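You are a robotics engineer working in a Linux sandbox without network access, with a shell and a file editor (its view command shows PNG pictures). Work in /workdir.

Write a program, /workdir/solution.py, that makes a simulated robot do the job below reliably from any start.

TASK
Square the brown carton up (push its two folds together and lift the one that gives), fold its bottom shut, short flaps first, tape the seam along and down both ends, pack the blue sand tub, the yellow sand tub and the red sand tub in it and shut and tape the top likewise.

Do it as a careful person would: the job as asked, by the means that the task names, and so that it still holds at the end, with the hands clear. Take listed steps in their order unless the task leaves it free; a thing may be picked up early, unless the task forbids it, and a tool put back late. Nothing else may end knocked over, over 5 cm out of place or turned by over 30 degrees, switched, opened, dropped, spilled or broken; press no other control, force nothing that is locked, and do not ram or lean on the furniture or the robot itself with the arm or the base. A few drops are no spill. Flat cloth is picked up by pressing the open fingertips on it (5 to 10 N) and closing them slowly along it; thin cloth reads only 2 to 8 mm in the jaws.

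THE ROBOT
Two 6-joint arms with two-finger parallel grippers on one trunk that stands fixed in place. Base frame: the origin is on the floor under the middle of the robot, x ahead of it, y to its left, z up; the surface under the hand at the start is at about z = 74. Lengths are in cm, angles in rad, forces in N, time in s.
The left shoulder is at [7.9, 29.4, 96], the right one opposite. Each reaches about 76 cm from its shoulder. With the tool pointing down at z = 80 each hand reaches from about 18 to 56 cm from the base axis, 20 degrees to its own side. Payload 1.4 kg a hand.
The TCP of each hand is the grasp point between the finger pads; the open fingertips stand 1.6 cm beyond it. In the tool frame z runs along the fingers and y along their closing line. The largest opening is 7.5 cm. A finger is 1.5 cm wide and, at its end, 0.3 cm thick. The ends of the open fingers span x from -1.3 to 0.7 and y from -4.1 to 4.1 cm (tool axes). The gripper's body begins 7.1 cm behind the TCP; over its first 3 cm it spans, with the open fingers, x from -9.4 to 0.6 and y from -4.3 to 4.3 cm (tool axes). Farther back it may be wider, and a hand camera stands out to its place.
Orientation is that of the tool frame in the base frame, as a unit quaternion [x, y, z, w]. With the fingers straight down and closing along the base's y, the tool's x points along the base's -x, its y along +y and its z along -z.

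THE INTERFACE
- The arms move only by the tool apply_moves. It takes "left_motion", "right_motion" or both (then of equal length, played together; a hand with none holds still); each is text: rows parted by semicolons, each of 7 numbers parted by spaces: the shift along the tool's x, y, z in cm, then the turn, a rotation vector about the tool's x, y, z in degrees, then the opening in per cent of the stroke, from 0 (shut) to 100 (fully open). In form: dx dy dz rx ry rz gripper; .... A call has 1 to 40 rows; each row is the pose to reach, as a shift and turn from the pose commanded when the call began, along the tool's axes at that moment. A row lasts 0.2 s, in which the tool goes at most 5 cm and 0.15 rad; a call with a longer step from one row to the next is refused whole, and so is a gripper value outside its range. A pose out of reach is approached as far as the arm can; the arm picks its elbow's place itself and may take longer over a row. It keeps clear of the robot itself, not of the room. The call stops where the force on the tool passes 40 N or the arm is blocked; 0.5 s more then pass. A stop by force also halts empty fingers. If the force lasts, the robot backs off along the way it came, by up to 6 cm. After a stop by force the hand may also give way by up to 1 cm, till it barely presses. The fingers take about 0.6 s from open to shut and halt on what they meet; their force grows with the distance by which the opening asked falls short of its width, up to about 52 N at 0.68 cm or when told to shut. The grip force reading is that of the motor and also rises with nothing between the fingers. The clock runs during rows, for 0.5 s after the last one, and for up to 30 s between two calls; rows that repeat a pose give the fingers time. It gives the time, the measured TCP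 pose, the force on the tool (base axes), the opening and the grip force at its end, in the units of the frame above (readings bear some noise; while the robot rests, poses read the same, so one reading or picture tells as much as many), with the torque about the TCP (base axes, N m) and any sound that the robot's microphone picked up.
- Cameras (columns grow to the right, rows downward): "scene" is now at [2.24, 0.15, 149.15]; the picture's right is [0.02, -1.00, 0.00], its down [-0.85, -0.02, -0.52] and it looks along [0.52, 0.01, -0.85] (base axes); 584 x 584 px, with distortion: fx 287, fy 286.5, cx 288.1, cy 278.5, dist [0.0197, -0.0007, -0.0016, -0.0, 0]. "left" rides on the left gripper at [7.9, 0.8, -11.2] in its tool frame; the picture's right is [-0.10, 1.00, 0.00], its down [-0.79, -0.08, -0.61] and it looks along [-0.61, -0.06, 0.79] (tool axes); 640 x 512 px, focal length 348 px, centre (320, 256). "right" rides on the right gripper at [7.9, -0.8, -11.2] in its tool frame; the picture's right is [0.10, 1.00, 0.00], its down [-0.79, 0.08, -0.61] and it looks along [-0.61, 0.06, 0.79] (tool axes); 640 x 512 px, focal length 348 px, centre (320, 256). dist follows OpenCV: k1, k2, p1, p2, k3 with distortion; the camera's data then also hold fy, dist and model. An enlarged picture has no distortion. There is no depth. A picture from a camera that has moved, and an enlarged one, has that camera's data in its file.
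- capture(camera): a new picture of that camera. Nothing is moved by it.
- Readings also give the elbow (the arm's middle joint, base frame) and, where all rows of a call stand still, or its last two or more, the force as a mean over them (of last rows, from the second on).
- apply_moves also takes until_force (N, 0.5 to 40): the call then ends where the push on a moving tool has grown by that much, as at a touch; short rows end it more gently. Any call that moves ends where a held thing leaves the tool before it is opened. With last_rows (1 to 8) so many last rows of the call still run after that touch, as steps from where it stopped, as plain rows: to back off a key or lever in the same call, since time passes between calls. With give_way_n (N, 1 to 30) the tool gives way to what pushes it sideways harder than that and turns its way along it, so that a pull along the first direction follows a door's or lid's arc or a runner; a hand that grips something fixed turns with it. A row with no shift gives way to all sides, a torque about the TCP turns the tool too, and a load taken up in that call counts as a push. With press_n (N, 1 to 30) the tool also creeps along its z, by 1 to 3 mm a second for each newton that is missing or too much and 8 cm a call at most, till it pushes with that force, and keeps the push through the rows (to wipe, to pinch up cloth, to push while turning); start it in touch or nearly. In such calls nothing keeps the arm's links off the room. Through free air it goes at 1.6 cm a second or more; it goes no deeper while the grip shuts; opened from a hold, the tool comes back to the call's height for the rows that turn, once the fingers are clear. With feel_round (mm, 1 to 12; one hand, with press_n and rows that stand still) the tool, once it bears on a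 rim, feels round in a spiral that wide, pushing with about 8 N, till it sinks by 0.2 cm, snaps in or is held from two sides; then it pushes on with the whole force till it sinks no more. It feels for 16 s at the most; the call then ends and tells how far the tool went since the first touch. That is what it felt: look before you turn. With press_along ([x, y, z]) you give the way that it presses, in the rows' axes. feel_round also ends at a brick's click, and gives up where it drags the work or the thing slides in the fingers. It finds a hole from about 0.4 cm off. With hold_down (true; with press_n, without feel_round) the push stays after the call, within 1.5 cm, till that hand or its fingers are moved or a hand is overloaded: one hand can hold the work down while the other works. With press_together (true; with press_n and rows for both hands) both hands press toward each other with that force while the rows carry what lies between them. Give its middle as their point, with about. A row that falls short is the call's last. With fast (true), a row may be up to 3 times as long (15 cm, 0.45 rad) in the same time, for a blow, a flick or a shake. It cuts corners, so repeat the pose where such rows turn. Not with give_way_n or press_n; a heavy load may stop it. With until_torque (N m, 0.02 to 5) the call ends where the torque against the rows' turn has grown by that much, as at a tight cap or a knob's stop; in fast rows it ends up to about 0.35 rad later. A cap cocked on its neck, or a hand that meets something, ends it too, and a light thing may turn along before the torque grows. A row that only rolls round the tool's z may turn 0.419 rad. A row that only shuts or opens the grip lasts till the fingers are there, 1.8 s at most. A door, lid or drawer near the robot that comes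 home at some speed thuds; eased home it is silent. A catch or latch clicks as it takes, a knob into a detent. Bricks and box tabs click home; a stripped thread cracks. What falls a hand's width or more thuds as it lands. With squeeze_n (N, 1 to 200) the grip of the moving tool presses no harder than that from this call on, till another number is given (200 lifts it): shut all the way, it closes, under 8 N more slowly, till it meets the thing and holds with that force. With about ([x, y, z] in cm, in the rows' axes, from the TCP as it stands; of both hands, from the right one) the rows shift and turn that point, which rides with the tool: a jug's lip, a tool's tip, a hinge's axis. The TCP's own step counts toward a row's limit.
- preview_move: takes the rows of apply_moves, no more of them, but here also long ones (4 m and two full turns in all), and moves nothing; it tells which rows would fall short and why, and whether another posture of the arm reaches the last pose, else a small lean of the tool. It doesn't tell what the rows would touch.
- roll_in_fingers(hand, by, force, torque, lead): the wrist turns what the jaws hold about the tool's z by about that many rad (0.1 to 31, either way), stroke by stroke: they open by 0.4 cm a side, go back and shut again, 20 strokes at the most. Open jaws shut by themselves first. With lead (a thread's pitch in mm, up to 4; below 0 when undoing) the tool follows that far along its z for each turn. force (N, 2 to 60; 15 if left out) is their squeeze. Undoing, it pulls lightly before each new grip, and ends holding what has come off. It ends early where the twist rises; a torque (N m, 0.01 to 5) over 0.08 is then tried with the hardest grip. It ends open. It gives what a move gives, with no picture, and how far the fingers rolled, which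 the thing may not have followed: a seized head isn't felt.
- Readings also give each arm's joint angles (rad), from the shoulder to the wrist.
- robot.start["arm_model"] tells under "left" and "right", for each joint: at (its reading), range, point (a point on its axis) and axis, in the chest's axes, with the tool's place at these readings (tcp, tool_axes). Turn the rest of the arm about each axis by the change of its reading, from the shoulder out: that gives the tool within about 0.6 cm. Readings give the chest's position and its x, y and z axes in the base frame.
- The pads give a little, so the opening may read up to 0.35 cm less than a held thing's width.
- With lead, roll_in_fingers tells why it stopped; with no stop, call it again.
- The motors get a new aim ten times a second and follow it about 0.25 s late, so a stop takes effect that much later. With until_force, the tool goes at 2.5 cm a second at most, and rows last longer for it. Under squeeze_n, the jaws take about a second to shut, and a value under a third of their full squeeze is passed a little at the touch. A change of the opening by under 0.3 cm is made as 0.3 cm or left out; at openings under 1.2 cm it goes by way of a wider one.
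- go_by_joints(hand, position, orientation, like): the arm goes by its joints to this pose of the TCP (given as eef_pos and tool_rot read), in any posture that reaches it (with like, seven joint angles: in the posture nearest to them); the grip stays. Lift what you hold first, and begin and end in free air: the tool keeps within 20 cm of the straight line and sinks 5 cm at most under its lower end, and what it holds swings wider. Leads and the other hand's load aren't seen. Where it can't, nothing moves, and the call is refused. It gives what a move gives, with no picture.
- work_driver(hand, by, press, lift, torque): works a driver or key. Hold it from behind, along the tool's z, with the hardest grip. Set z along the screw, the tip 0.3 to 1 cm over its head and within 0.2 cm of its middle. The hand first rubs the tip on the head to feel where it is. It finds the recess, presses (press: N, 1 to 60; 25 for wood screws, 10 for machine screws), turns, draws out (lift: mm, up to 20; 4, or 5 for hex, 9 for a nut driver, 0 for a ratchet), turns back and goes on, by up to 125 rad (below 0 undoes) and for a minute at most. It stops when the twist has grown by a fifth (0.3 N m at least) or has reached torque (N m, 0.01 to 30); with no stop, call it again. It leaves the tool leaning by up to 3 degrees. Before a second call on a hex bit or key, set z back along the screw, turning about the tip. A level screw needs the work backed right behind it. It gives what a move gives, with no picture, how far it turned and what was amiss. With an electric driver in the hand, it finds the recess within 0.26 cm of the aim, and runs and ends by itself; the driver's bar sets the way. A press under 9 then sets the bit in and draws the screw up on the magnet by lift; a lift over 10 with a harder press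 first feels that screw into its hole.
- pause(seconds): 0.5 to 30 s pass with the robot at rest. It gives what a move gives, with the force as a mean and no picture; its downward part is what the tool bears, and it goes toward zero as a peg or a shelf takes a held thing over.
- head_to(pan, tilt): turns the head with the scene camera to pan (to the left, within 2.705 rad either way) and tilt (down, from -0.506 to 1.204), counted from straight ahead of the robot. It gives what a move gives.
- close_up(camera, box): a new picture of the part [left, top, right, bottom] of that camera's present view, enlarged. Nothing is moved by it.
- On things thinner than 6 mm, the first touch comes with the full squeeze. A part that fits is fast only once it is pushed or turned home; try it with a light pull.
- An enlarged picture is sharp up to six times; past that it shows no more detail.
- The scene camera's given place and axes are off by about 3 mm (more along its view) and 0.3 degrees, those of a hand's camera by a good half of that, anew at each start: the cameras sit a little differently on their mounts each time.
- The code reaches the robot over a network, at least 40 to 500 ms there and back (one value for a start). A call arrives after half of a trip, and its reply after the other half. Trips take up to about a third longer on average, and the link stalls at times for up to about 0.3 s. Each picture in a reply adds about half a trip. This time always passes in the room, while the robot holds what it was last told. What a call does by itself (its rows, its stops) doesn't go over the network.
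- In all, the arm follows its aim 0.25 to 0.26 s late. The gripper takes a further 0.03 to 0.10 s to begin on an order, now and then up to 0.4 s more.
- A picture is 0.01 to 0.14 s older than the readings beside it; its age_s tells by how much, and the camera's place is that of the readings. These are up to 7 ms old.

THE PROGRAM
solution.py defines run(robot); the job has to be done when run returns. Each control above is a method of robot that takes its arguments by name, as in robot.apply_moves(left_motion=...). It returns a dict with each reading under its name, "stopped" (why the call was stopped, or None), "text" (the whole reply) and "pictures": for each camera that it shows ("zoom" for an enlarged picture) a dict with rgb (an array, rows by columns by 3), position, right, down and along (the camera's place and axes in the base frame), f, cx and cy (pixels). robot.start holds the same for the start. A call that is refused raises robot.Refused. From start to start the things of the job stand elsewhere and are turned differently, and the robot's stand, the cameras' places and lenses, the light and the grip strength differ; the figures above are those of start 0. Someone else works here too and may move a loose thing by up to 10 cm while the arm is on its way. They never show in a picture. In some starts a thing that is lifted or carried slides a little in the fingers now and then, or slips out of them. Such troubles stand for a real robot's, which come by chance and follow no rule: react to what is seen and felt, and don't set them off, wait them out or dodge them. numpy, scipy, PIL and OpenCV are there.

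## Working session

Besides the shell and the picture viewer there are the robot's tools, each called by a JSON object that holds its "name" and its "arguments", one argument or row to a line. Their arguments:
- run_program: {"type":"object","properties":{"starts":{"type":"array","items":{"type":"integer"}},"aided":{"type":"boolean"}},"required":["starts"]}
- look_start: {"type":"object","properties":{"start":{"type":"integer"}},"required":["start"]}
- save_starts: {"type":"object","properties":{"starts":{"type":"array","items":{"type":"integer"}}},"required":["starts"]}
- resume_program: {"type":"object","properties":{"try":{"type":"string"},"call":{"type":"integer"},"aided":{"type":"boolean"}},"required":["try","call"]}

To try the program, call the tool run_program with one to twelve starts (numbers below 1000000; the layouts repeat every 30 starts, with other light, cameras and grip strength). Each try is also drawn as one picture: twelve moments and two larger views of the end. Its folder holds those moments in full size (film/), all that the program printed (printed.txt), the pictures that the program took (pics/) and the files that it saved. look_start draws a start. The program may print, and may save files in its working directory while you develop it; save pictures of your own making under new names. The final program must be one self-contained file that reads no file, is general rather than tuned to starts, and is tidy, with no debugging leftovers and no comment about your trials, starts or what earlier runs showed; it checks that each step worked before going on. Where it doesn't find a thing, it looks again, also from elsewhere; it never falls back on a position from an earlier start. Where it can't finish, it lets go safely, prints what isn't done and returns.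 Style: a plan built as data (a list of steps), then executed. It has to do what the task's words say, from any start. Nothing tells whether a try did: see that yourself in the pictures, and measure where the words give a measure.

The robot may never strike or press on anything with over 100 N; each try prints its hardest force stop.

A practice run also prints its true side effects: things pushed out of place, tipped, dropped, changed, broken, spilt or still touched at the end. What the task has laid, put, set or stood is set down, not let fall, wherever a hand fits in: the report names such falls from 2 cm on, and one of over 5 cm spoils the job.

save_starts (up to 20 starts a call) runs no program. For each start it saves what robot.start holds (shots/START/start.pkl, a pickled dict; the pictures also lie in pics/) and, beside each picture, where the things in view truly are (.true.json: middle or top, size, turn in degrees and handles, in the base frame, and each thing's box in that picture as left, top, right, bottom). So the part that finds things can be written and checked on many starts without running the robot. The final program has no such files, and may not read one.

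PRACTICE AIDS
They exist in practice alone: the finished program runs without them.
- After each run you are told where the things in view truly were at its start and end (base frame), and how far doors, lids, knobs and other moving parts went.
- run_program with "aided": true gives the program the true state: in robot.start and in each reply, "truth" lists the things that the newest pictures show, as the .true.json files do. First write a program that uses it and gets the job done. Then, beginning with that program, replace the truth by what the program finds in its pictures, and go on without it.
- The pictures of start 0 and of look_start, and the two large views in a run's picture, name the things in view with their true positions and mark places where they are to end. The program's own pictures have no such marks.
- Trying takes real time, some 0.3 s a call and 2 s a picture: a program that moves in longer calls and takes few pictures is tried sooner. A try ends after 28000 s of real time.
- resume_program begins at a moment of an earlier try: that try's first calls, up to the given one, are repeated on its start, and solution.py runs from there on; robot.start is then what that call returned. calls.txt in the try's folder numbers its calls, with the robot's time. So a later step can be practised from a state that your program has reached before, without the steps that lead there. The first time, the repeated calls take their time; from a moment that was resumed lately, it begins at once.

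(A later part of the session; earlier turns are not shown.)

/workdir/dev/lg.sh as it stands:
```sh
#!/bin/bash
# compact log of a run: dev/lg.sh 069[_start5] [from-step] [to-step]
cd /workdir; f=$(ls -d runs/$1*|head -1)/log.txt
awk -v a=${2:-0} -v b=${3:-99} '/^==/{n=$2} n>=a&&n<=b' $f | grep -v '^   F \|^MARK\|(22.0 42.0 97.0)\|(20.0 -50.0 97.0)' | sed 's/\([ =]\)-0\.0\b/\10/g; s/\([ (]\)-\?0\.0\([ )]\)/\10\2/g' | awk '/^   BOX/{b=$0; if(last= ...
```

{"name": "run_program", "arguments": {
  "starts": [17,25,20,9,0,12,10,4],
  "aided": true
}}

```text
start 17: the program ran to its end; ended at 959 s after 407 calls; force stops 0; side effects: none; picture: runs/088_start17/film.png
truly, at the start (base frame, cm): blue sand tub middle [49.8, 7.0, 76.5], turned -88.0 degrees; brown carton inside top [49.9, -22.3, 81.8], turned -105.0 degrees; yellow sand tub middle [55.7, -0.9, 76.5], turned -51.0 degrees; red sand tub middle [58.8, 8.5, 76.5], turned -81.0 degrees; brown carton left bottom flap middle [47.0, -17.9, 74.8], turned to 0.0 degrees (shut 90.0, open 0.0); brown carton front bottom flap middle [45.7, -21.2, 74.2], turned to 0.0 degrees (shut 90.0, open 0.0); brown carton back bottom flap middle [41.7, -35.6, 75.1], turned to 0.0 degrees (shut 90.0, open 0.0); brown carton left wall middle [55.2, -20.1, 74.8], turned to 2.0 degrees (shut 90.0, open 0.0); brown carton back wall middle [50.3, -38.0, 75.1], turned to 178.0 degrees (shut 90.0, open 0.0); folded yellow t-shirt middle [56.8, 30.8, 77.1], turned -89.0 degrees; folded yellow t-shirt middle [57.9, 30.1, 75.0], turned -91.0 degrees; order tray middle [55.2, 4.0, 74.6], turned -69.0 degrees; brown carton left top flap middle [63.3, -22.3, 74.8], turned to 0.0 degrees (shut 90.0, open 0.0);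 brown carton front top flap middle [62.8, -25.8, 74.2], turned to 0.0 degrees (shut 90.0, open 0.0)
truly, at the end (base frame, cm): brown carton middle [42.0, -23.1, 86.6], turned -44.0 degrees; blue sand tub middle [49.8, 7.0, 76.5], turned -88.0 degrees; brown carton inside top [47.3, -17.6, 91.1], turned -44.0 degrees; yellow sand tub middle [56.2, -0.2, 76.5], turned -50.0 degrees; red sand tub middle [58.8, 8.5, 76.5], turned -81.0 degrees; brown carton front bottom flap middle [44.6, -20.4, 91.7], turned to 90.2 degrees (shut 90.0, open 0.0); brown carton front top flap middle [42.0, -23.1, 77.8], turned to 0.4 degrees (shut 90.0, open 0.0); red tape gun middle [52.8, -49.8, 76.9], turned 50.0 degrees; folded yellow t-shirt middle [56.8, 30.8, 77.1], turned -89.0 degrees; brown carton right bottom flap middle [52.8, -22.8, 91.3], turned to 90.3 degrees (shut 90.0, open 0.0); brown carton left bottom flap middle [42.1, -12.7, 91.3], turned to 90.0 degrees (shut 90.0, open 0.0); folded yellow t-shirt middle [57.9, 30.1, 75.0], turned -91.0 degrees; brown carton right wall middle [55.5, -25.5, 86.6], turned to 88.7 degrees (shut 90.0, open 0.0)
truly, parts that move: brown carton left bottom flap turns from 90 (shut) to 0 (open) degrees: 0 at the start, -1.4 to 140.9 on the way, 90 at the end; brown carton front bottom flap turns from 90 (shut) to 0 (open) degrees: 0 at the start, -34.7 to 90.3 on the way, 90.2 at the end; brown carton back bottom flap turns from 90 (shut) to 0 (open) degrees: 0 at the start, -18.6 to 90.3 on the way, 90.3 at the end; brown carton left wall turns from 90 (shut) to 0 (open) degrees: 2 at the start, 2 to 135 on the way, 88.7 at the end; brown carton back wall turns from 90 (shut) to 0 (open) degrees: 178 at the start, 45 to 178 on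 the way, 91.3 at the end; brown carton left top flap turns from 90 (shut) to 0 (open) degrees: 0 at the start, 0 to 0 on the way, -0 at the end; brown carton front top flap turns from 90 (shut) to 0 (open) degrees: 0 at the start, -1.8 to 4.4 on the way, 0.4 at the end; brown carton right bottom flap turns from 90 (shut) to 0 (open) degrees: -0 at the start, -0 to 150.1 on the way, 90.3 at the end
Trouble with "tape the bottom": a move was stopped: stopped in row 11 (left hand): the arm was blocked (hand on something outside); the commanded pose is now the measured one.
Trouble with "tape the bottom": the tape does not stick to the end wall.

start 25: the program ran to its end; ended at 1280 s after 612 calls; force stops 0; side effects: none; picture: runs/088_start25/film.png
truly, at the start (base frame, cm): brown carton middle [46.5, -6.0, 74.2], turned -90.0 degrees; blue sand tub middle [44.5, 23.7, 76.5], turned -109.0 degrees; brown carton inside top [42.0, -6.0, 81.8], turned -90.0 degrees; yellow sand tub middle [47.3, 14.3, 76.5], turned -71.0 degrees; red sand tub middle [53.5, 22.0, 76.5], turned -102.0 degrees; brown carton front bottom flap middle [37.6, -6.0, 74.2], turned to 0.0 degrees (shut 90.0, open 0.0); brown carton left bottom flap middle [38.0, -2.5, 74.8], turned to 0.0 degrees (shut 90.0, open 0.0); brown carton back bottom flap middle [37.6, -21.0, 75.1], turned to 0.0 degrees (shut 90.0, open 0.0); brown carton left wall middle [46.5, -2.5, 74.8], turned to 2.0 degrees (shut 90.0, open 0.0); order tray middle [48.5, 19.0, 74.6], turned -90.0 degrees; brown carton back wall middle [46.5, -21.0, 75.1], turned to 178.0 degrees (shut 90.0, open 0.0); brown carton left top flap middle [55.0, -2.5, 74.8], turned to 0.0 degrees (shut 90.0, open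 0.0); brown carton front top flap middle [55.4, -6.0, 74.2], turned to 0.0 degrees (shut 90.0, open 0.0); brown carton back top flap middle [55.4, -21.0, 75.1], turned to 0.0 degrees (shut 90.0, open 0.0); folded yellow t-shirt middle [46.8, 45.8, 77.1], turned -89.0 degrees; folded yellow t-shirt middle [47.9, 45.1, 75.0], turned -91.0 degrees
truly, at the end (base frame, cm): red sand tub middle [50.0, -22.3, 76.8], turned -168.0 degrees; folded yellow t-shirt middle [46.8, 45.8, 77.1], turned -89.0 degrees; folded yellow t-shirt middle [47.9, 45.1, 75.0], turned -91.0 degrees; tea towel middle [47.6, -63.9, 75.9], its own corners [[36.3, -64.6, 74.1], [45.6, -68.7, 74.1], [60.7, -66.1, 74.1], [46.4, -66.7, 79.6]], 20% lying open; brown carton back wall middle [40.7, -21.9, 79.2], turned to 91.2 degrees (shut 90.0, open 0.0); red tape gun middle [50.7, -43.8, 76.9], turned 5.0 degrees; brown carton back top flap middle [43.6, -19.4, 84.3], turned to 90.2 degrees (shut 90.0, open 0.0); order tray middle [48.5, 19.0, 74.6], turned -90.0 degrees; brown carton right top flap middle [51.2, -22.5, 83.9], turned to 89.9 degrees (shut 90.0, open 0.0)
truly, parts that move: brown carton front bottom flap turns from 90 (shut) to 0 (open) degrees: 0 at the start, -35.2 to 90.3 on the way, 90 at the end; brown carton left bottom flap turns from 90 (shut) to 0 (open) degrees: 0 at the start, 0 to 145.3 on the way, 89.7 at the end; brown carton back bottom flap turns from 90 (shut) to 0 (open) degrees: 0 at the start, -21.2 to 90.3 on the way, 90 at the end; brown carton left wall turns from 90 (shut) to 0 (open) degrees: 2 at the start, 2 to 135 on the way, 88.8 at the end; brown carton back wall turns from 90 (shut) to 0 (open) degrees: 178 at the start, 45 to 178 on the way,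 91.2 at the end; brown carton left top flap turns from 90 (shut) to 0 (open) degrees: 0 at the start, 0 to 123.8 on the way, 89.9 at the end; brown carton front top flap turns from 90 (shut) to 0 (open) degrees: 0 at the start, -20.9 to 90.3 on the way, 90.2 at the end; brown carton back top flap turns from 90 (shut) to 0 (open) degrees: 0 at the start, -34.2 to 90.3 on the way, 90.2 at the end
The carton is packed and taped.

start 20: the program ran to its end; ended at 947 s after 455 calls; force stops 0; side effects: none; picture: runs/088_start20/film.png
truly, at the start (base frame, cm): brown carton middle [52.1, -20.2, 74.2], turned -73.0 degrees; blue sand tub middle [49.9, 13.5, 76.5], turned -109.0 degrees; brown carton inside top [47.9, -21.5, 81.8], turned -73.0 degrees; yellow sand tub middle [52.6, 4.1, 76.5], turned -72.0 degrees; red sand tub middle [58.8, 11.7, 76.5], turned -103.0 degrees; brown carton left bottom flap middle [43.0, -19.4, 74.8], turned to 0.0 degrees (shut 90.0, open 0.0); brown carton front bottom flap middle [43.7, -22.8, 74.2], turned to 0.0 degrees (shut 90.0, open 0.0); brown carton left wall middle [51.1, -16.8, 74.8], turned to 2.0 degrees (shut 90.0, open 0.0); brown carton back bottom flap middle [48.1, -37.2, 75.1], turned to 0.0 degrees (shut 90.0, open 0.0); brown carton left top flap middle [59.2, -14.3, 74.8], turned to 0.0 degrees (shut 90.0, open 0.0); brown carton back wall middle [56.6, -34.5, 75.1], turned to 178.0 degrees (shut 90.0, open 0.0); brown carton front top flap middle [60.6, -17.6, 74.2], turned to 0.0 degrees (shut 90.0, open 0.0); brown carton back top flap middle [65.1, -31.9, 75.1], turned to 0.0 degrees (shut 90.0, open 0.0); folded yellow t-shirt middle [56.8, 35.8, 77.1], turned -89.0 degrees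; order tray middle [53.8, 8.7, 74.6], turned -91.0 degrees; folded yellow t-shirt middle [57.9, 35.1, 75.0], turned -91.0 degrees
truly, at the end (base frame, cm): brown carton middle [58.1, -18.8, 79.2], turned -78.0 degrees; blue sand tub middle [50.9, -19.9, 76.5], turned -22.0 degrees; yellow sand tub middle [48.0, -14.0, 76.8], turned -6.0 degrees; red sand tub middle [58.8, 11.7, 76.5], turned -103.0 degrees; brown carton back top flap middle [42.4, -22.5, 88.1], turned to -10.9 degrees (shut 90.0, open 0.0); brown carton right top flap middle [52.9, -31.5, 87.7], turned to 0.0 degrees (shut 90.0, open 0.0); brown carton back wall middle [43.1, -22.4, 79.2], turned to 91.7 degrees (shut 90.0, open 0.0); red tape gun middle [52.6, -47.5, 76.9], turned 54.0 degrees; folded yellow t-shirt middle [56.8, 35.8, 77.1], turned -89.0 degrees; brown carton right wall middle [52.9, -31.5, 79.2], turned to 88.3 degrees (shut 90.0, open 0.0); folded yellow t-shirt middle [57.9, 35.1, 75.0], turned -91.0 degrees
truly, parts that move: brown carton left bottom flap turns from 90 (shut) to 0 (open) degrees: 0 at the start, 0 to 142.7 on the way, 89.7 at the end; brown carton front bottom flap turns from 90 (shut) to 0 (open) degrees: 0 at the start, -34.6 to 90.3 on the way, 90 at the end; brown carton left wall turns from 90 (shut) to 0 (open) degrees: 2 at the start, 2 to 135 on the way, 88.3 at the end; brown carton back bottom flap turns from 90 (shut) to 0 (open) degrees: 0 at the start, -20.3 to 90.3 on the way, 90 at the end; brown carton left top flap turns from 90 (shut) to 0 (open) degrees: 0 at the start, 0 to 0 on the way, 0 at the end; brown carton back wall turns from 90 (shut) to 0 (open) degrees: 178 at the start, 45 to 178 on the way, 91.7 at the end; brown carton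 front top flap turns from 90 (shut) to 0 (open) degrees: 0 at the start, -21.1 to 24.4 on the way, -6.5 at the end; brown carton back top flap turns from 90 (shut) to 0 (open) degrees: 0 at the start, -34.4 to 4.9 on the way, -10.9 at the end
Trouble with "pack the yellow tub": the yellow tub has been moved.
Trouble with "pack the yellow tub": the yellow tub has been moved.

start 9: the program ran to its end; ended at 1484 s after 614 calls; force stops 0; side effects: none; picture: runs/088_start9/film.png
truly, at the start (base frame, cm): brown carton middle [46.4, -23.1, 74.2], turned -98.0 degrees; blue sand tub middle [49.4, 8.3, 76.5], turned -108.0 degrees; brown carton inside top [42.0, -22.4, 81.8], turned -98.0 degrees; yellow sand tub middle [52.3, -1.1, 76.5], turned -70.0 degrees; red sand tub middle [58.4, 6.8, 76.5], turned -101.0 degrees; brown carton left bottom flap middle [38.5, -18.3, 74.8], turned to 0.0 degrees (shut 90.0, open 0.0); brown carton front bottom flap middle [37.6, -21.8, 74.2], turned to 0.0 degrees (shut 90.0, open 0.0); brown carton left wall middle [46.9, -19.6, 74.8], turned to 2.0 degrees (shut 90.0, open 0.0); brown carton back bottom flap middle [35.4, -36.6, 75.1], turned to 0.0 degrees (shut 90.0, open 0.0); brown carton back wall middle [44.2, -37.9, 75.1], turned to 178.0 degrees (shut 90.0, open 0.0); brown carton left top flap middle [55.3, -20.8, 74.8], turned to 0.0 degrees (shut 90.0, open 0.0); brown carton front top flap middle [55.2, -24.4, 74.2], turned to 0.0 degrees (shut 90.0, open 0.0); folded yellow t-shirt middle [51.8, 30.8, 77.1], turned -89.0 degrees; brown carton back top flap middle [53.0, -39.2, 75.1], turned to 0.0 degrees (shut 90.0, open 0.0); folded yellow t-shirt middle [52.9, 30.1, 75.0],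 turned -91.0 degrees; order tray middle [53.5, 3.7, 74.6], turned -89.0 degrees
truly, at the end (base frame, cm): brown carton middle [53.1, -16.8, 79.2], turned -49.0 degrees; red sand tub middle [51.0, -27.2, 76.8], turned -118.0 degrees; brown carton back wall middle [41.7, -27.1, 79.2], turned to 91.1 degrees (shut 90.0, open 0.0); brown carton back top flap middle [44.6, -24.6, 84.3], turned to 90.2 degrees (shut 90.0, open 0.0); folded yellow t-shirt middle [51.8, 30.8, 77.1], turned -89.0 degrees; folded yellow t-shirt middle [52.9, 30.1, 75.0], turned -91.0 degrees; brown carton right top flap middle [52.2, -27.5, 83.9], turned to 89.9 degrees (shut 90.0, open 0.0); brown carton left top flap middle [42.6, -16.4, 83.9], turned to 89.9 degrees (shut 90.0, open 0.0); brown carton back bottom flap middle [44.6, -24.6, 74.2], turned to 90.0 degrees (shut 90.0, open 0.0); brown carton right wall middle [54.8, -30.4, 79.2], turned to 88.9 degrees (shut 90.0, open 0.0); brown carton front top flap middle [50.2, -19.3, 84.3], turned to 90.2 degrees (shut 90.0, open 0.0)
truly, parts that move: brown carton left bottom flap turns from 90 (shut) to 0 (open) degrees: 0 at the start, 0 to 145 on the way, 89.7 at the end; brown carton front bottom flap turns from 90 (shut) to 0 (open) degrees: 0 at the start, -34.8 to 90.2 on the way, 89.9 at the end; brown carton left wall turns from 90 (shut) to 0 (open) degrees: 2 at the start, 2 to 135 on the way, 88.9 at the end; brown carton back bottom flap turns from 90 (shut) to 0 (open) degrees: 0 at the start, -20.9 to 90.3 on the way, 90 at the end; brown carton back wall turns from 90 (shut) to 0 (open) degrees: 178 at the start, 45 to 178 on the way, 91.1 at the end; brown carton left top flap turns from 90 (shut) to 0 (open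) degrees: 0 at the start, 0 to 121.4 on the way, 89.9 at the end; brown carton front top flap turns from 90 (shut) to 0 (open) degrees: 0 at the start, -23.7 to 90.3 on the way, 90.2 at the end; brown carton back top flap turns from 90 (shut) to 0 (open) degrees: 0 at the start, -33.4 to 90.3 on the way, 90.2 at the end
The carton is packed and taped.

start 0: the program ran to its end; ended at 1341 s after 633 calls; force stops 0; side effects: none; picture: runs/088_start0/film.png
truly, at the start (base frame, cm): brown carton middle [41.3, -13.9, 74.2], turned -98.0 degrees; blue sand tub middle [46.5, 21.0, 76.5], turned -107.0 degrees; brown carton inside top [36.9, -13.3, 81.8], turned -98.0 degrees; yellow sand tub middle [49.6, 11.7, 76.5], turned -69.0 degrees; red sand tub middle [55.6, 19.5, 76.5], turned -100.0 degrees; brown carton left bottom flap middle [33.4, -9.3, 74.8], turned to 0.0 degrees (shut 90.0, open 0.0); brown carton front bottom flap middle [32.5, -12.7, 74.2], turned to 0.0 degrees (shut 90.0, open 0.0); brown carton left wall middle [41.8, -10.5, 74.8], turned to 2.0 degrees (shut 90.0, open 0.0); order tray middle [50.7, 16.4, 74.6], turned -88.0 degrees; brown carton back bottom flap middle [30.5, -27.6, 75.1], turned to 0.0 degrees (shut 90.0, open 0.0); brown carton left top flap middle [50.2, -11.6, 74.8], turned to 0.0 degrees (shut 90.0, open 0.0); brown carton front top flap middle [50.1, -15.1, 74.2], turned to 0.0 degrees (shut 90.0, open 0.0); brown carton back wall middle [39.3, -28.8, 75.1], turned to 178.0 degrees (shut 90.0, open 0.0); folded yellow t-shirt middle [46.8, 40.8, 77.1], turned -89.0 degrees; folded yellow t-shirt middle [47.9, 40.1, 75.0], turned -91.0 degrees; brown carton back top flap middle [48.1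, -30.0, 75.1], turned to 0.0 degrees (shut 90.0, open 0.0)
truly, at the end (base frame, cm): red sand tub middle [51.1, -26.8, 76.8], turned -117.0 degrees; folded yellow t-shirt middle [46.8, 40.8, 77.1], turned -89.0 degrees; folded yellow t-shirt middle [47.9, 40.1, 75.0], turned -91.0 degrees; brown carton back wall middle [41.6, -26.6, 79.2], turned to 91.2 degrees (shut 90.0, open 0.0); brown carton back top flap middle [44.4, -24.1, 84.3], turned to 90.2 degrees (shut 90.0, open 0.0); red tape gun middle [51.2, -51.5, 76.9], turned -8.0 degrees; tea towel middle [47.9, -68.9, 75.8], its own corners [[36.3, -69.6, 74.1], [45.6, -73.7, 74.1], [61.1, -71.3, 74.1], [47.2, -71.7, 80.0]], 20% lying open; brown carton right top flap middle [52.0, -27.0, 83.9], turned to 89.9 degrees (shut 90.0, open 0.0); brown carton left top flap middle [42.5, -15.8, 83.9], turned to 89.9 degrees (shut 90.0, open 0.0); brown carton right wall middle [54.6, -29.9, 79.2], turned to 88.8 degrees (shut 90.0, open 0.0)
truly, parts that move: brown carton left bottom flap turns from 90 (shut) to 0 (open) degrees: 0 at the start, 0 to 146.6 on the way, 89.7 at the end; brown carton front bottom flap turns from 90 (shut) to 0 (open) degrees: 0 at the start, -35.5 to 90.3 on the way, 89.9 at the end; brown carton left wall turns from 90 (shut) to 0 (open) degrees: 2 at the start, 2 to 135 on the way, 88.8 at the end; brown carton back bottom flap turns from 90 (shut) to 0 (open) degrees: 0 at the start, -19.3 to 90.3 on the way, 90 at the end; brown carton left top flap turns from 90 (shut) to 0 (open) degrees: 0 at the start, 0 to 126.8 on the way, 89.9 at the end; brown carton front top flap turns from 90 (shut) to 0 (open) degrees: 0 at the start, -23.1 to 90.3 on the way, 90.2 at the end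; brown carton back wall turns from 90 (shut) to 0 (open) degrees: 178 at the start, 45 to 178 on the way, 91.2 at the end; brown carton back top flap turns from 90 (shut) to 0 (open) degrees: 0 at the start, -33.8 to 90.3 on the way, 90.2 at the end
Trouble with "pack the blue tub": a move was stopped: stopped in row 4 (right hand): the held thing left the tool; the commanded pose is now the measured one.
The carton is packed and taped.

start 12: the program ran to its end; ended at 1554 s after 703 calls; force stops 0; side effects: none; picture: runs/088_start12/film.png
truly, at the start (base frame, cm): brown carton middle [44.4, -15.5, 74.2], turned -103.0 degrees; blue sand tub middle [43.3, 20.0, 76.5], turned -103.0 degrees; brown carton inside top [40.1, -14.4, 81.8], turned -103.0 degrees; yellow sand tub middle [47.0, 10.9, 76.5], turned -66.0 degrees; red sand tub middle [52.4, 19.2, 76.5], turned -97.0 degrees; brown carton left bottom flap middle [36.9, -10.1, 74.8], turned to 0.0 degrees (shut 90.0, open 0.0); brown carton front bottom flap middle [35.8, -13.4, 74.2], turned to 0.0 degrees (shut 90.0, open 0.0); order tray middle [47.7, 15.7, 74.6], turned -85.0 degrees; brown carton left wall middle [45.2, -12.0, 74.8], turned to 2.0 degrees (shut 90.0, open 0.0); brown carton back bottom flap middle [32.4, -28.0, 75.1], turned to 0.0 degrees (shut 90.0, open 0.0); folded yellow t-shirt middle [46.8, 40.8, 77.1], turned -89.0 degrees; brown carton back wall middle [41.0, -30.1, 75.1], turned to 178.0 degrees (shut 90.0, open 0.0); folded yellow t-shirt middle [47.9, 40.1, 75.0], turned -91.0 degrees; brown carton left top flap middle [53.5, -14.0, 74.8], turned to 0.0 degrees (shut 90.0, open 0.0); brown carton front top flap middle [53.1, -17.5, 74.2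], turned to 0.0 degrees (shut 90.0, open 0.0); brown carton back top flap middle [49.7, -32.1, 75.1], turned to 0.0 degrees (shut 90.0, open 0.0)
truly, at the end (base frame, cm): brown carton middle [53.8, -12.9, 79.2], turned -51.0 degrees; red sand tub middle [51.9, -23.5, 76.8], turned -180.0 degrees; folded yellow t-shirt middle [46.8, 40.8, 77.1], turned -89.0 degrees; folded yellow t-shirt middle [47.9, 40.1, 75.0], turned -91.0 degrees; brown carton back wall middle [42.0, -22.8, 79.2], turned to 91.2 degrees (shut 90.0, open 0.0); tea towel middle [47.7, -68.9, 76.1], its own corners [[36.5, -69.5, 74.1], [45.6, -73.7, 74.1], [60.5, -71.2, 74.1], [46.2, -71.6, 79.9]], 20% lying open; brown carton back top flap middle [45.0, -20.4, 84.3], turned to 90.2 degrees (shut 90.0, open 0.0); order tray middle [47.7, 15.7, 74.6], turned -85.0 degrees; brown carton right top flap middle [52.5, -23.6, 83.9], turned to 89.9 degrees (shut 90.0, open 0.0)
truly, parts that move: brown carton left bottom flap turns from 90 (shut) to 0 (open) degrees: 0 at the start, 0 to 144.9 on the way, 89.7 at the end; brown carton front bottom flap turns from 90 (shut) to 0 (open) degrees: 0 at the start, -34.6 to 90.3 on the way, 90 at the end; brown carton left wall turns from 90 (shut) to 0 (open) degrees: 2 at the start, 2 to 135 on the way, 88.8 at the end; brown carton back bottom flap turns from 90 (shut) to 0 (open) degrees: 0 at the start, -18.9 to 90.4 on the way, 90 at the end; brown carton back wall turns from 90 (shut) to 0 (open) degrees: 178 at the start, 45 to 178 on the way, 91.2 at the end; brown carton left top flap turns from 90 (shut) to 0 (open) degrees: 0 at the start, 0 to 123.3 on the way, 89.9 at the end; brown carton front top flap turns from 90 (shut) to 0 (open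) degrees: 0 at the start, -21.7 to 90.3 on the way, 90.3 at the end; brown carton back top flap turns from 90 (shut) to 0 (open) degrees: 0 at the start, -33.8 to 90.3 on the way, 90.2 at the end
Trouble with "pack the red tub": a move was stopped: stopped in row 4 (left hand): the held thing left the tool; the commanded pose is now the measured one.
The carton is packed and taped.

start 10: the program ran to its end; ended at 1418 s after 700 calls; force stops 0; side effects: none; picture: runs/088_start10/film.png
truly, at the start (base frame, cm): brown carton middle [41.4, -14.9, 74.2], turned -96.0 degrees; blue sand tub middle [43.2, 20.3, 76.5], turned -99.0 degrees; brown carton inside top [37.0, -14.4, 81.8], turned -96.0 degrees; yellow sand tub middle [47.5, 11.5, 76.5], turned -62.0 degrees; red sand tub middle [52.3, 20.1, 76.5], turned -93.0 degrees; brown carton left bottom flap middle [33.4, -10.5, 74.8], turned to 0.0 degrees (shut 90.0, open 0.0); brown carton front bottom flap middle [32.6, -13.9, 74.2], turned to 0.0 degrees (shut 90.0, open 0.0); brown carton left wall middle [41.8, -11.4, 74.8], turned to 2.0 degrees (shut 90.0, open 0.0); order tray middle [47.9, 16.3, 74.6], turned -81.0 degrees; brown carton back bottom flap middle [31.1, -28.9, 75.1], turned to 0.0 degrees (shut 90.0, open 0.0); brown carton left top flap middle [50.2, -12.2, 74.8], turned to 0.0 degrees (shut 90.0, open 0.0); brown carton front top flap middle [50.3, -15.8, 74.2], turned to 0.0 degrees (shut 90.0, open 0.0); brown carton back wall middle [39.9, -29.8, 75.1], turned to 178.0 degrees (shut 90.0, open 0.0); folded yellow t-shirt middle [46.8, 40.8, 77.1], turned -89.0 degrees; folded yellow t-shirt middle [47.9, 40.1, 75.0], turned -91.0 degrees; brown carton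 back top flap middle [48.7, -30.7, 75.1], turned to 0.0 degrees (shut 90.0, open 0.0)
truly, at the end (base frame, cm): red sand tub middle [50.7, -27.1, 76.8], turned -172.0 degrees; folded yellow t-shirt middle [46.8, 40.8, 77.1], turned -89.0 degrees; folded yellow t-shirt middle [47.9, 40.1, 75.0], turned -91.0 degrees; brown carton back wall middle [41.5, -26.9, 79.2], turned to 91.0 degrees (shut 90.0, open 0.0); brown carton back top flap middle [44.5, -24.5, 84.3], turned to 90.2 degrees (shut 90.0, open 0.0); red tape gun middle [51.2, -50.7, 76.9], turned -11.0 degrees; tea towel middle [47.8, -68.9, 75.8], its own corners [[36.3, -69.6, 74.1], [45.6, -73.7, 74.1], [60.9, -71.2, 74.1], [47.1, -71.4, 80.2]], 20% lying open; brown carton right top flap middle [52.0, -27.6, 83.9], turned to 89.9 degrees (shut 90.0, open 0.0); brown carton back bottom flap middle [44.5, -24.5, 74.2], turned to 90.0 degrees (shut 90.0, open 0.0); brown carton left top flap middle [42.7, -16.2, 83.9], turned to 89.9 degrees (shut 90.0, open 0.0); order tray middle [47.9, 16.3, 74.6], turned -81.0 degrees; brown carton right wall middle [54.5, -30.5, 79.2], turned to 89.0 degrees (shut 90.0, open 0.0); brown carton front top flap middle [50.2, -19.4, 84.3], turned to 90.2 degrees (shut 90.0, open 0.0)
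truly, parts that move: brown carton left bottom flap turns from 90 (shut) to 0 (open) degrees: 0 at the start, 0 to 146.1 on the way, 89.7 at the end; brown carton front bottom flap turns from 90 (shut) to 0 (open) degrees: 0 at the start, -34.5 to 90.3 on the way, 89.9 at the end; brown carton left wall turns from 90 (shut) to 0 (open) degrees: 2 at the start, 2 to 135 on the way, 89 at the end; brown carton back bottom flap turns from 90 (shut) to 0 (open) degrees: 0 at the start, -19.6 to 90.3 on the way, 90 at the end; brown carton left top flap turns from 90 (shut) to 0 (open) degrees: 0 at the start, 0 to 123.4 on the way, 89.9 at the end; brown carton front top flap turns from 90 (shut) to 0 (open) degrees: 0 at the start, -22.5 to 90.3 on the way, 90.2 at the end; brown carton back wall turns from 90 (shut) to 0 (open) degrees: 178 at the start, 45 to 178 on the way, 91 at the end; brown carton back top flap turns from 90 (shut) to 0 (open) degrees: 0 at the start, -33.5 to 90.3 on the way, 90.2 at the end
The carton is packed and taped.

start 4: the program ran to its end; ended at 577 s after 246 calls; force stops 0; side effects: none; picture: runs/088_start4/film.png
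truly, at the start (base frame, cm): brown carton middle [47.2, -16.1, 74.2], turned -82.0 degrees; blue sand tub middle [51.9, 14.1, 76.5], turned -112.0 degrees; brown carton inside top [42.8, -16.7, 81.8], turned -82.0 degrees; yellow sand tub middle [54.1, 4.5, 76.5], turned -75.0 degrees; red sand tub middle [60.8, 11.9, 76.5], turned -105.0 degrees; brown carton left bottom flap middle [38.3, -13.8, 74.8], turned to 0.0 degrees (shut 90.0, open 0.0); brown carton front bottom flap middle [38.4, -17.3, 74.2], turned to 0.0 degrees (shut 90.0, open 0.0); brown carton left wall middle [46.7, -12.6, 74.8], turned to 2.0 degrees (shut 90.0, open 0.0); brown carton back bottom flap middle [40.4, -32.2, 75.1], turned to 0.0 degrees (shut 90.0, open 0.0); brown carton back wall middle [49.2, -30.9, 75.1], turned to 178.0 degrees (shut 90.0, open 0.0); brown carton left top flap middle [55.2, -11.5, 74.8], turned to 0.0 degrees (shut 90.0, open 0.0); folded yellow t-shirt middle [51.8, 35.8, 77.1], turned -89.0 degrees; brown carton front top flap middle [56.0, -14.9, 74.2], turned to 0.0 degrees (shut 90.0, open 0.0); folded yellow t-shirt middle [52.9, 35.1, 75.0], turned -91.0 degrees; brown carton back top flap middle [58.0, -29.7, 75.1], turned to 0.0 degrees (shut 90.0, open 0.0); order tray middle [55.6, 9.1, 74.6], turned -93.0 degrees
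truly, at the end (base frame, cm): brown carton middle [38.0, -21.0, 86.6], turned -84.0 degrees; blue sand tub middle [51.9, 14.1, 76.5], turned -112.0 degrees; yellow sand tub middle [54.1, 4.5, 76.5], turned -75.0 degrees; red sand tub middle [60.8, 11.9, 76.5], turned -105.0 degrees; brown carton right wall middle [46.8, -31.7, 86.6], turned to 87.4 degrees (shut 90.0, open 0.0); brown carton right bottom flap middle [46.6, -27.8, 91.3], turned to 90.4 degrees (shut 90.0, open 0.0); brown carton front bottom flap middle [40.8, -20.7, 94.4], turned to 45.8 degrees (shut 90.0, open 0.0); folded yellow t-shirt middle [51.8, 35.8, 77.1], turned -89.0 degrees; brown carton right top flap middle [46.8, -31.7, 78.2], turned to -0.0 degrees (shut 90.0, open 0.0); folded yellow t-shirt middle [52.9, 35.1, 75.0], turned -91.0 degrees; brown carton front top flap middle [38.1, -21.0, 77.8], turned to 0.6 degrees (shut 90.0, open 0.0); brown carton back bottom flap middle [50.6, -20.4, 94.3], turned to 46.6 degrees (shut 90.0, open 0.0); brown carton left bottom flap middle [44.8, -13.2, 91.4], turned to 88.6 degrees (shut 90.0, open 0.0)
truly, parts that move: brown carton left bottom flap turns from 90 (shut) to 0 (open) degrees: 0 at the start, 0 to 145.9 on the way, 88.6 at the end; brown carton front bottom flap turns from 90 (shut) to 0 (open) degrees: 0 at the start, -35.2 to 79.5 on the way, 45.8 at the end; brown carton left wall turns from 90 (shut) to 0 (open) degrees: 2 at the start, 2 to 135 on the way, 87.4 at the end; brown carton back bottom flap turns from 90 (shut) to 0 (open) degrees: 0 at the start, -21 to 80.5 on the way, 46.6 at the end; brown carton back wall turns from 90 (shut) to 0 (open) degrees: 178 at the start, 45 to 178 on the way, 92.6 at the end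; brown carton left top flap turns from 90 (shut) to 0 (open) degrees: 0 at the start, 0 to 0.6 on the way, 0.5 at the end; brown carton front top flap turns from 90 (shut) to 0 (open) degrees: 0 at the start, -2 to 3.9 on the way, 0.6 at the end; brown carton back top flap turns from 90 (shut) to 0 (open) degrees: 0 at the start, 0 to 6.4 on the way, 1.2 at the end
Trouble with "lay the gun ready for the bottom": the tape gun has been moved.
Trouble with "lay the gun ready for the bottom": the tape gun has been moved.
Trouble with "lay the gun ready for the bottom": the tape gun has been moved.
```

```bash
cd /workdir && W=210 dev/lg.sh 088_start17 10 12 | grep -v 'RENEW\|CONFIRM' | cut -c1-210 | head -120
```

```text
== 10 lay the gun ready for the bottom
   GUN 74.4 -51.9 yaw 6.2 misfit 0.04
   SEEN red tape gun (70.7 -53.3) 
   share 1 tilt 43 0.2
t586 r (59.5 -56.2 81.7) e(-0.1 -0.1 0.2) w6.0 
   HAND gun [10 10  8  6  3  2  2  2  6] (-0.3 -0.3 -0.3)
t589 r (64.3 -55.9 76.6) e(0.1 0.1 0.3) w6.0 
t591 r (64.3 -55.9 76.6) e(0.1 -0.1 0.2) w2.2 
t593 r (64.3 -55.9 80.6) e(0.3 0.1 0) w2.2 
t596 r (49.5 -56.8 81.6) e(-0.2 0.2 -0.3) w2.2 
t598 r (49.5 -56.8 77.1) e(0 -0.1 0.4) w2.2 
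t602 r (49.4 -56.9 76.4) e(-0.1 0 0.1) w6.0 
t604 r (46.5 -60.4 81.7) e(0 -0.1 0.2) w6.0 
   GUN 54.2 -46.6 yaw 50.7 misfit 0.24
   SEEN red tape gun (52.5 -50.2) err (-0.1 -0.2) 0.7
   GUN 54.2 -46.7 yaw 50.6 misfit 0.24
   SEEN red tape gun (52.5 -50.2) err (-0.1 -0.2) 0.6
== 11 turn the carton for taping its bottom
t620 l (43.8 -3.4 91.2) e(-0.3 0.1 0) w0.0 
t624 r (45.0 -35.8 91.5) e(0.1 -0.2 0) w0.0 
t628 l (45.1 -9.2 87.6) e(-0.2 0.3 0) F(0.6 -5.0 0)lag 2.0*1.00 w0.0 r (47.7 -32.2 87.6) e(0.1 -0.5 0.1) F(-0.6 5.0 0)lag 3.3*1.00 w0.0 
   WALLS [11.9 12. ]
t629 l (45.1 -8.9 87.6) e(-0.2 0 0.1) F(0.6 -5.0 0)lag 1.7*1.00 w0.0 r (47.7 -32.7 87.6) e(-0.1 -0.1 0) F(-0.6 5.0 0)lag 2.9*1.00 w0.0 
t633 l (41.2 -16.0 87.6) e(-0.2 -0.1 0.4) F(3.3 -3.8 0)lag 3.1*1.00 w0.0 r (56.8 -34.0 87.6) e(-0.1 -0.1 0) F(-3.3 3.8 0)lag 2.9*1.00 w0.0 
   CARTON (51.1 -22.7 86.7) yaw 133 roll 0 pitch 180 a 88
   BOX bottom up (51.1 -22.7 133.3 91.0 44.0 44.0 88.0 88.0) misfit 0.04 err (-0.1 0 0) yaw 0.3 skew 88
   ANG Bbf=46 Btf=1 Bw=92 fbf=44 ftf=-0 lbf=88 ltf=0 lw=88 rbf=91 rtf=0 rw=88 [45.4, -27.8, 86.6] -47.0 90
t637 l (41.5 -15.6 87.6) e(-0.4 -0.3 0.3) F(3.1 -3.9 0)lag 3.2*1.00 w0.0 r (56.4 -34.3 87.6) e(0.1 0.1 -0.3) F(-3.1 3.9 0)lag 2.9*1.00 w0.0 
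   CARTON (51.0 -22.5 86.6) yaw 134 roll 0 pitch 180 a 89
t640 l (37.2 -11.3 91.2) e(0.2 0.1 0) w0.0 r (55.3 -39.3 90.5) e(-0.1 0.2 -0.7) w0.0 
   BOX bottom up (51.0 -22.5 133.7 88.6 44.0 44.0 88.0 88.0) misfit 0.04 err (-0.1 0 0.0) yaw 0 skew 88
   ANG Bbf=46 Btf=1 Bw=92 fbf=44 ftf=0 lbf=88 ltf=0 lw=88 rbf=91 rtf=0 rw=88 [45.3, -27.7, 86.6] -46.0 90
== 12 tape the bottom
   GUN 54.2 -46.7 yaw 50.6 misfit 0.23
   SEEN red tape gun (52.5 -50.2) err (-0.1 -0.2) 0.6
t663 r (48.4 -57.8 83.4) e(-0.1 -0.1 0.1) w6.0 
   HAND gun [10 10 10 10 10 10  9  9  8] (-0.3 -0.3 -0.3 -0.3 -0.3 -0.3 -0.4 -0.4 -0.4)
t666 r (49.8 -56.6 76.6) e(-0.1 -0.2 0.2) w6.0 
t668 r (49.8 -56.6 76.6) e(-0.1 -0.1 0.1) w2.2 
t670 r (49.8 -56.6 80.6) e(0 0.2 -0.1) w2.2 
t677 l (45.8 -17.2 99.7) e(0 0.1 0.3) w7.5 
   TILT 49
t680 l (45.8 -17.2 95.9) e(0 -0.1 0.6) w7.5 
t684 l (46.2 -17.6 92.1) e(1.6 -2.1 4.0) F(2.9 -3.0 -12.0)lag 12.7*0.70 w3.0 stopped in row 11 (left hand): the arm was blocked (hand on something outside); the commanded pose is now the measured one
TROUBLE a move was stopped: stopped in row 11 (left hand): the arm was blocked (hand on something outside); the commanded pose is now the measured one [('tape', 2073), ('hold_flaps', 1974), ('move', 358), ('pla
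   BENT 0
   ANG Bbf=65 Btf=1 Bw=91 fbf=60 ftf=0 lbf=88 ltf=0 lw=89 rbf=91 rtf=0 rw=89 [45.4, -27.9, 86.6] -46.0 90
t686 l (46.7 -18.6 100.3) e(-0.7 0.7 -3.0) w3.0 
t688 l (45.8 -17.7 102.4) e(-0.5 0.7 -2.7) w3.0 
t697 r (49.5 -56.4 81.6) e(-0.3 0.3 -0.9) w2.2 
t700 r (49.5 -56.4 77.1) e(0.2 -0.1 0.5) w2.2 
t704 r (49.5 -56.6 76.5) e(0 -0.1 0.2) w6.0 
t706 r (48.4 -57.8 83.4) e(-0.1 0.1 -0.4) w6.0 
   BOX bottom up (50.8 -22.1 131.7 88.7 44.0 44.0 88.0 88.0) misfit 0.04 err (-0.1 0 0.0) yaw 0.3 skew 88
   ANG Bbf=47 Btf=1 Bw=92 fbf=46 ftf=0 lbf=88 ltf=0 lw=88 rbf=90 rtf=0 rw=88 [45.0, -27.0, 86.6] -48.0 90
   COVER [-80.  -8.  -6.  -1.]
   COVER [-1.  0.  0.  1.]
   BOX bottom up (50.8 -22.1 131.7 88.7 44.0 44.0 90.0 90.0) misfit 0.06 err (-0.1 0 0.0) yaw 0.3 skew 88
   ANG Bbf=47 Btf=1 Bw=92 fbf=46 ftf=0 lbf=88 ltf=0 lw=88 rbf=90 rtf=0 rw=88 [45.0, -27.0, 86.6] -48.0 90
FAILED 12 tape the bottom
== 10 lay the gun ready for the bottom
   GUN 54.1 -46.6 yaw 50.8 misfit 0.24
   SEEN red tape gun (52.5 -50.1) err (0 -0.2) 0.8
   GUN 54.1 -46.5 yaw 51.0 misfit 0.24
   SEEN red tape gun (52.5 -50.1) err (0 -0.2) 1.0
== 11 turn the carton for taping its bottom
== 12 tape the bottom
   GUN 54.1 -46.5 yaw 50.9 misfit 0.24
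   SEEN red tape gun (52.5 -50.1) err (0 -0.2) 0.9
t733 r (48.4 -57.7 83.4) e(-0.1 -0.1 0.1) w6.0 
   HAND gun [10 11 11 10 10 10 11  9  9] (-0.3 -0.4 -0.4 -0.3 -0.3 -0.3 -0.4 -0.4 -0.4)
t735 r (49.8 -56.6 76.6) e(0.1 -0.1 0.3) w6.0 
t737 r (49.8 -56.6 76.6) e(0 -0.1 0.4) w2.2 
t739 r (49.8 -56.6 80.6) e(0.2 0.1 -0.2) w2.2 
t746 l (45.9 -16.5 99.7) e(-0.2 0.2 0) w7.5 
   TILT 47
t749 l (45.9 -16.5 95.9) e(0.1 -0.2 1.2) w7.5 
t753 l (46.3 -16.9 92.1) e(1.6 -2.2 3.3) F(2.8 -3.1 -12.0)lag 12.7*0.80 w3.0 stopped in row 11 (left hand): the arm was blocked (hand on something outside); the commanded pose is now the measured one
t754 l (46.3 -16.9 92.1) e(0.2 0 0.4) F(2.8 -3.1 -12.0)lag 7.8*0.65 w3.0 r (49.8 -56.6 80.6) e(-0.2 0 -0.6) w2.2 
   ANG Bbf=90 Btf=2 Bw=92 fbf=90 ftf=0 lbf=90 ltf=0 lw=88 rbf=90 rtf=0 rw=88 [45.2, -27.0, 86.6] -48.0 90
   BOX bottom up (50.9 -22.0 131.7 88.9 90.0 90.0 90.0 90.0) misfit 0.03 err (-0.2 0.1 0) yaw 0.3 skew 88
   ANG Bbf=90 Btf=2 Bw=92 fbf=90 ftf=0 lbf=90 ltf=0 lw=88 rbf=90 rtf=0 rw=88 [45.2, -27.0, 86.6] -48.0 90
t763 r (62.1 -34.6 90.0) e(0.1 -0.1 -0.2) w2.2 
   ROLLER (-1.7 -0.3 0.2) misfit 0.10
   GUN true-model s 0.3 n -0.1 z 0 68.0 91
t769 (-3.0 -5.0) -> s -2.96 z -5.04 n -0.05  
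t770 (-1.8 -5.0 0 2.5) -> s -1.52 z -4.97 n -0.03  
t771 (-1.5 -5.0 0 3.8) -> s -1.20 z -4.86 n 0.09  rip
t773 (-1.2 -2.0 0 3.8) -> s -0.67 z -1.98 n -0.18  
t774 (-1.2 -1.5 0 3.8) -> s -0.61 z -1.27 n -0.23  
t776 (-1.2 -1.1 0 3.8) -> s -0.55 z -1.09 n -0.24  
t777 (-1.2 -0.7 0 3.8) -> s -0.51 z -0.66 n -0.27  
t778 (-1.2 -0.3 0 3.8) -> s -0.45 z -0.30 n -0.28  
t780 (-1.2 0.1 0 3.8) -> s -0.41 z 0.27 n -0.29  
t781 (-1.2 0.5 0 3.8) -> s 4.87 z 0.83 n -0.61  rip
t783 (4.9 1.3 0 0.0 6.0) -> s 5.60 z 0.62 n -0.45  snap, rip
t785 (7.3 0.6 0 0.5 6.0) -> s 7.03 z 0.58 n 0.05  
t788 l (44.9 -15.4 95.1) e(-0.7 1.0 -2.4) w0.0 
t791 l (51.2 -13.0 95.2) e(-1.1 1.5 -3.5) w0.0 
t794 l (51.2 -13.0 91.7) e(0.3 -0.1 1.1) w0.0 
t796 l (51.5 -13.1 92.8) e(-0.1 0.1 -0.7) F(0 0.0 -12.0)lag 6.8*0.70 w0.0 
   ANG Bbf=90 Btf=2 Bw=91 fbf=90 ftf=1 lbf=90 ltf=0 lw=89 rbf=90 rtf=0 rw=89 [45.2, -26.9, 86.6] -48.0 90
t798 (11.4 0.6 -18.3 0.3 6.0) -> s 11.31 z 0.67 n 0.15  rip
t800 (15.6 0.7 -36.7 0.3 6.0) -> s 15.64 z 0.71 n 0.26  rip
t802 (19.7 0.7 -55.0 0.3 6.0) -> s 19.80 z 0.64 n -0.11  rip
   ANG Bbf=90 Btf=2 Bw=91 fbf=90 ftf=1 lbf=90 ltf=0 lw=89 rbf=90 rtf=0 rw=89 [45.2, -26.9, 86.6] -48.0 90
   GUN true-model s 0.7 n 0.1 z 0.1 -49.0 89
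t804 (20.2 0.6 -55.0 0 4.5) -> s 19.94 z 0.69 n -0.20  
t806 (20.7 0.6 -55.0 0 4.5) -> s 20.38 z 0.67 n -0.28  
t807 (21.2 0.6 -55.0 0 4.5) -> s 20.80 z 0.70 n -0.22  rip
t808 (21.7 0.6 -55.0 0 4.5) -> s 21.34 z 0.68 n -0.24  
t809 (22.2 0.6 -55.0 0 4.5) -> s 21.95 z 0.67 n -0.18  
t810 (22.7 0.6 -55.0 0 4.5) -> s 23.56 z -1.26 n -0.52  
t812 (23.6 -1.8 -55.0 -2.0 1.5) -> s 23.18 z -2.26 n -0.64  
t813 (23.2 -1.8 -55.0 -3.8 1.0) -> s 22.96 z -2.11 n -0.68  
t815 (23.0 -5.3 -55.0 -3.8) -> s 22.82 z -4.69 n -0.16  rip
   ANG Bbf=90 Btf=2 Bw=91 fbf=90 ftf=1 lbf=90 ltf=0 lw=89 rbf=90 rtf=0 rw=89 [45.6, -27.1, 86.6] -47.0 90
   GUN true-model s 1.1 n 0.3 z -0.1 -48.0 90
t817 (23.0 -5.3 -46.0 -3.8) -> s 22.73 z -5.00 n 0.17  
t819 (23.0 -5.3 -41.0 -3.8) -> s 22.71 z -4.95 n 0.30  
```

```bash
cd /workdir && W=200 dev/lg.sh 088_start4 10 10 | head -30; W=200 dev/lg.sh 088_start20 18 18 | grep -v 'ANG\|RENEW' | head -60; ls runs/088_start4/pics | tail -12; ls runs/088_start20/pics | tail -30
```

```text
== 10 lay the gun ready for the bottom
   GUN 67.8 -51.9 yaw 24.2 misfit 0.07
   SEEN red tape gun (64.8 -54.3) 
   share 1 tilt 49 0.14377724737889164
t533 r (54.5 -60.7 81.2) e(-0.2 0 0.3) w6.0 
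   HAND gun [10  0  0  0  0  0  0  0  0] (-0.1)
TROUBLE the tape gun has been moved [('move_gun', 1925), ('take_gun', 1879)]
   BENT 0
   ANG Bbf=47 Btf=1 Bw=93 fbf=46 ftf=1 lbf=89 ltf=0 lw=87 rbf=90 rtf=-0 rw=87 [38.0, -21.0, 86.6] -84.0 90
t535 r (53.5 -61.2 83.4) e(-0.2 0.2 -0.7) w6.0 
t536 r (52.4 -61.7 85.6) e(0 0.2 -0.5) w6.0 
   GUN 67.9 -51.9 yaw 23.8 misfit 0.07
   SEEN red tape gun (64.8 -54.3) 
FAILED 10 lay the gun ready for the bottom
== 10 lay the gun ready for the bottom
   GUN 67.9 -51.9 yaw 23.8 misfit 0.07
   SEEN red tape gun (64.8 -54.3) 
   share 1 tilt 49 0.14377742749464684
t550 r (54.5 -60.7 81.2) e(-0.3 -0.2 0) w6.0 
   HAND gun [10  0  0  0  0  0  0  0  0] (-0.3)
TROUBLE the tape gun has been moved [('move_gun', 1925), ('take_gun', 1879)]
   BENT
   ANG Bbf=47 Btf=1 Bw=93 fbf=46 ftf=1 lbf=89 ltf=0 lw=87 rbf=90 rtf=-0 rw=87 [38.0, -21.0, 86.6] -84.0 90
t552 r (53.4 -61.1 83.4) e(-0.1 0.2 -0.5) w6.0 
t554 r (52.4 -61.6 85.6) e(-0.1 0.1 -0.5) w6.0 
   GUN 67.9 -51.9 yaw 23.9 misfit 0.07
   SEEN red tape gun (64.8 -54.3) 
FAILED 10 lay the gun ready for the bottom
== 10 lay the gun ready for the bottom
   GUN 67.8 -51.9 yaw 24.2 misfit 0.07
== 18 pack the yellow tub
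   SEEN red sand tub (59.4 11.7) err (0.6 0)
   SEEN yellow sand tub (53.3 4.1) err (0.7 0)
   direct yellow 3
t880 r (46.5 6.0 87.7) e(0.2 0.1 0.3) w7.5 
t882 r (53.3 4.1 83.6) e(-0.1 -0.1 0.3) w7.5 
   HAND yellow (-0.3 -0.2 0)
t884 r (53.0 3.9 77.6) e(0 0.0 0.5) w7.5 
t885 r (53.0 3.9 77.6) e(0 0 0.5) w5.0 
t887 r (53.0 3.9 83.6) e(-0.1 0 -0.4) w5.0 
t891 r (49.3 -17.2 97.9) e(-0.1 -0.2 0) w5.0 
   CONFIRM (0 0 -0.1 0.3) misfit 0.04 gain 0.00
t895 r (48.7 -14.5 80.4) e(-0.1 -0.2 0.1) w5.0 
t897 r (48.7 -14.5 77.6) e(0 -0.1 0.4) w5.0 
   CARTON (50.6 -20.6 79.3) yaw 102 roll -0 pitch 0 a 88
t898 r (48.7 -14.5 77.6) e(0 -0.1 0.3) w6.7 
t901 r (49.3 -17.2 97.9) e(-0.2 -0.1 -0.1) w6.7 
   TUB [48.0, -14.0, 76.8] 0
   BOX upright (51.1 -20.9 101.9 90.4 -12.0 -8.0 0 0.0) misfit 0.02 err (0.5 -0.3 0.2) yaw 0.2 skew 88
   PACKED yellow 0.7
   SEEN yellow sand tub (56.9 35.8) err (8.9 49.8)
FAILED 18 pack the yellow tub
== 18 pack the yellow tub
   SEEN red sand tub (59.4 11.7) err (0.6 0)
   SEEN yellow sand tub (56.9 35.7) err (8.9 49.7)
   direct yellow -1.3
   pass yellow left (56.9 35.7 78.2) (50.2 4.0 78.6) 3
t920 l (56.9 35.7 83.2) e(-0.2 0.1 0.3) w7.5 
   HAND yellow None
TROUBLE the yellow tub has been moved [('pack', 1802), ('fetch_tub', 1790), ('take_tub', 1721)]
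   BENT 0
   BOX upright (51.1 -20.9 101.9 90.5 -12.0 -8.0 0 0.0) misfit 0.02 err (0.5 -0.3 0.2) yaw 0.1 skew 88
   PACKED yellow 0.7
   SEEN yellow sand tub (56.9 35.7) err (8.9 49.7)
FAILED 18 pack the yellow tub
== 18 pack the yellow tub
   SEEN red sand tub (59.4 11.6) err (0.6 -0.1)
   SEEN yellow sand tub (55.6 36.0) err (7.6 50.0)
   direct yellow -1.3
   pass yellow left (55.6 36.0 78.2) (50.2 4.0 78.6) 3
t939 l (55.6 36.0 83.2) e(-0.1 0 0.3) w7.5 
   HAND yellow (-4.4 4.7 0)
TROUBLE the yellow tub has been moved [('pack', 1802), ('fetch_tub', 1790), ('take_tub', 1721)]
   BENT
   BOX upright (51.1 -20.9 102.0 90.7 -12.0 -8.0 0 0.0) misfit 0.02 err (0.5 -0.3 0.2) yaw 0.2 skew 88
   PACKED yellow 0.7
   SEEN yellow sand tub (56.9 35.8) err (8.9 49.8)
FAILED 18 pack the yellow tub
274_scene.json
274_scene.png
275_zoom.json
275_zoom.png
277_right.json
277_right.png
278_zoom.json
278_zoom.png
282_scene.json
282_scene.png
283_zoom.json
283_zoom.png
478_zoom.json
478_zoom.png
480_scene.json
480_scene.png
481_zoom.json
481_zoom.png
482_zoom.json
482_zoom.png
483_scene.json
483_scene.png
484_scene.json
484_scene.png
485_zoom.json
485_zoom.png
486_scene.json
486_scene.png
487_scene.json
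487_scene.png
489_left.json
489_left.png
490_zoom.json
490_zoom.png
492_scene.json
492_scene.png
493_zoom.json
493_zoom.png
494_zoom.json
494_zoom.png
495_scene.json
495_scene.png
```

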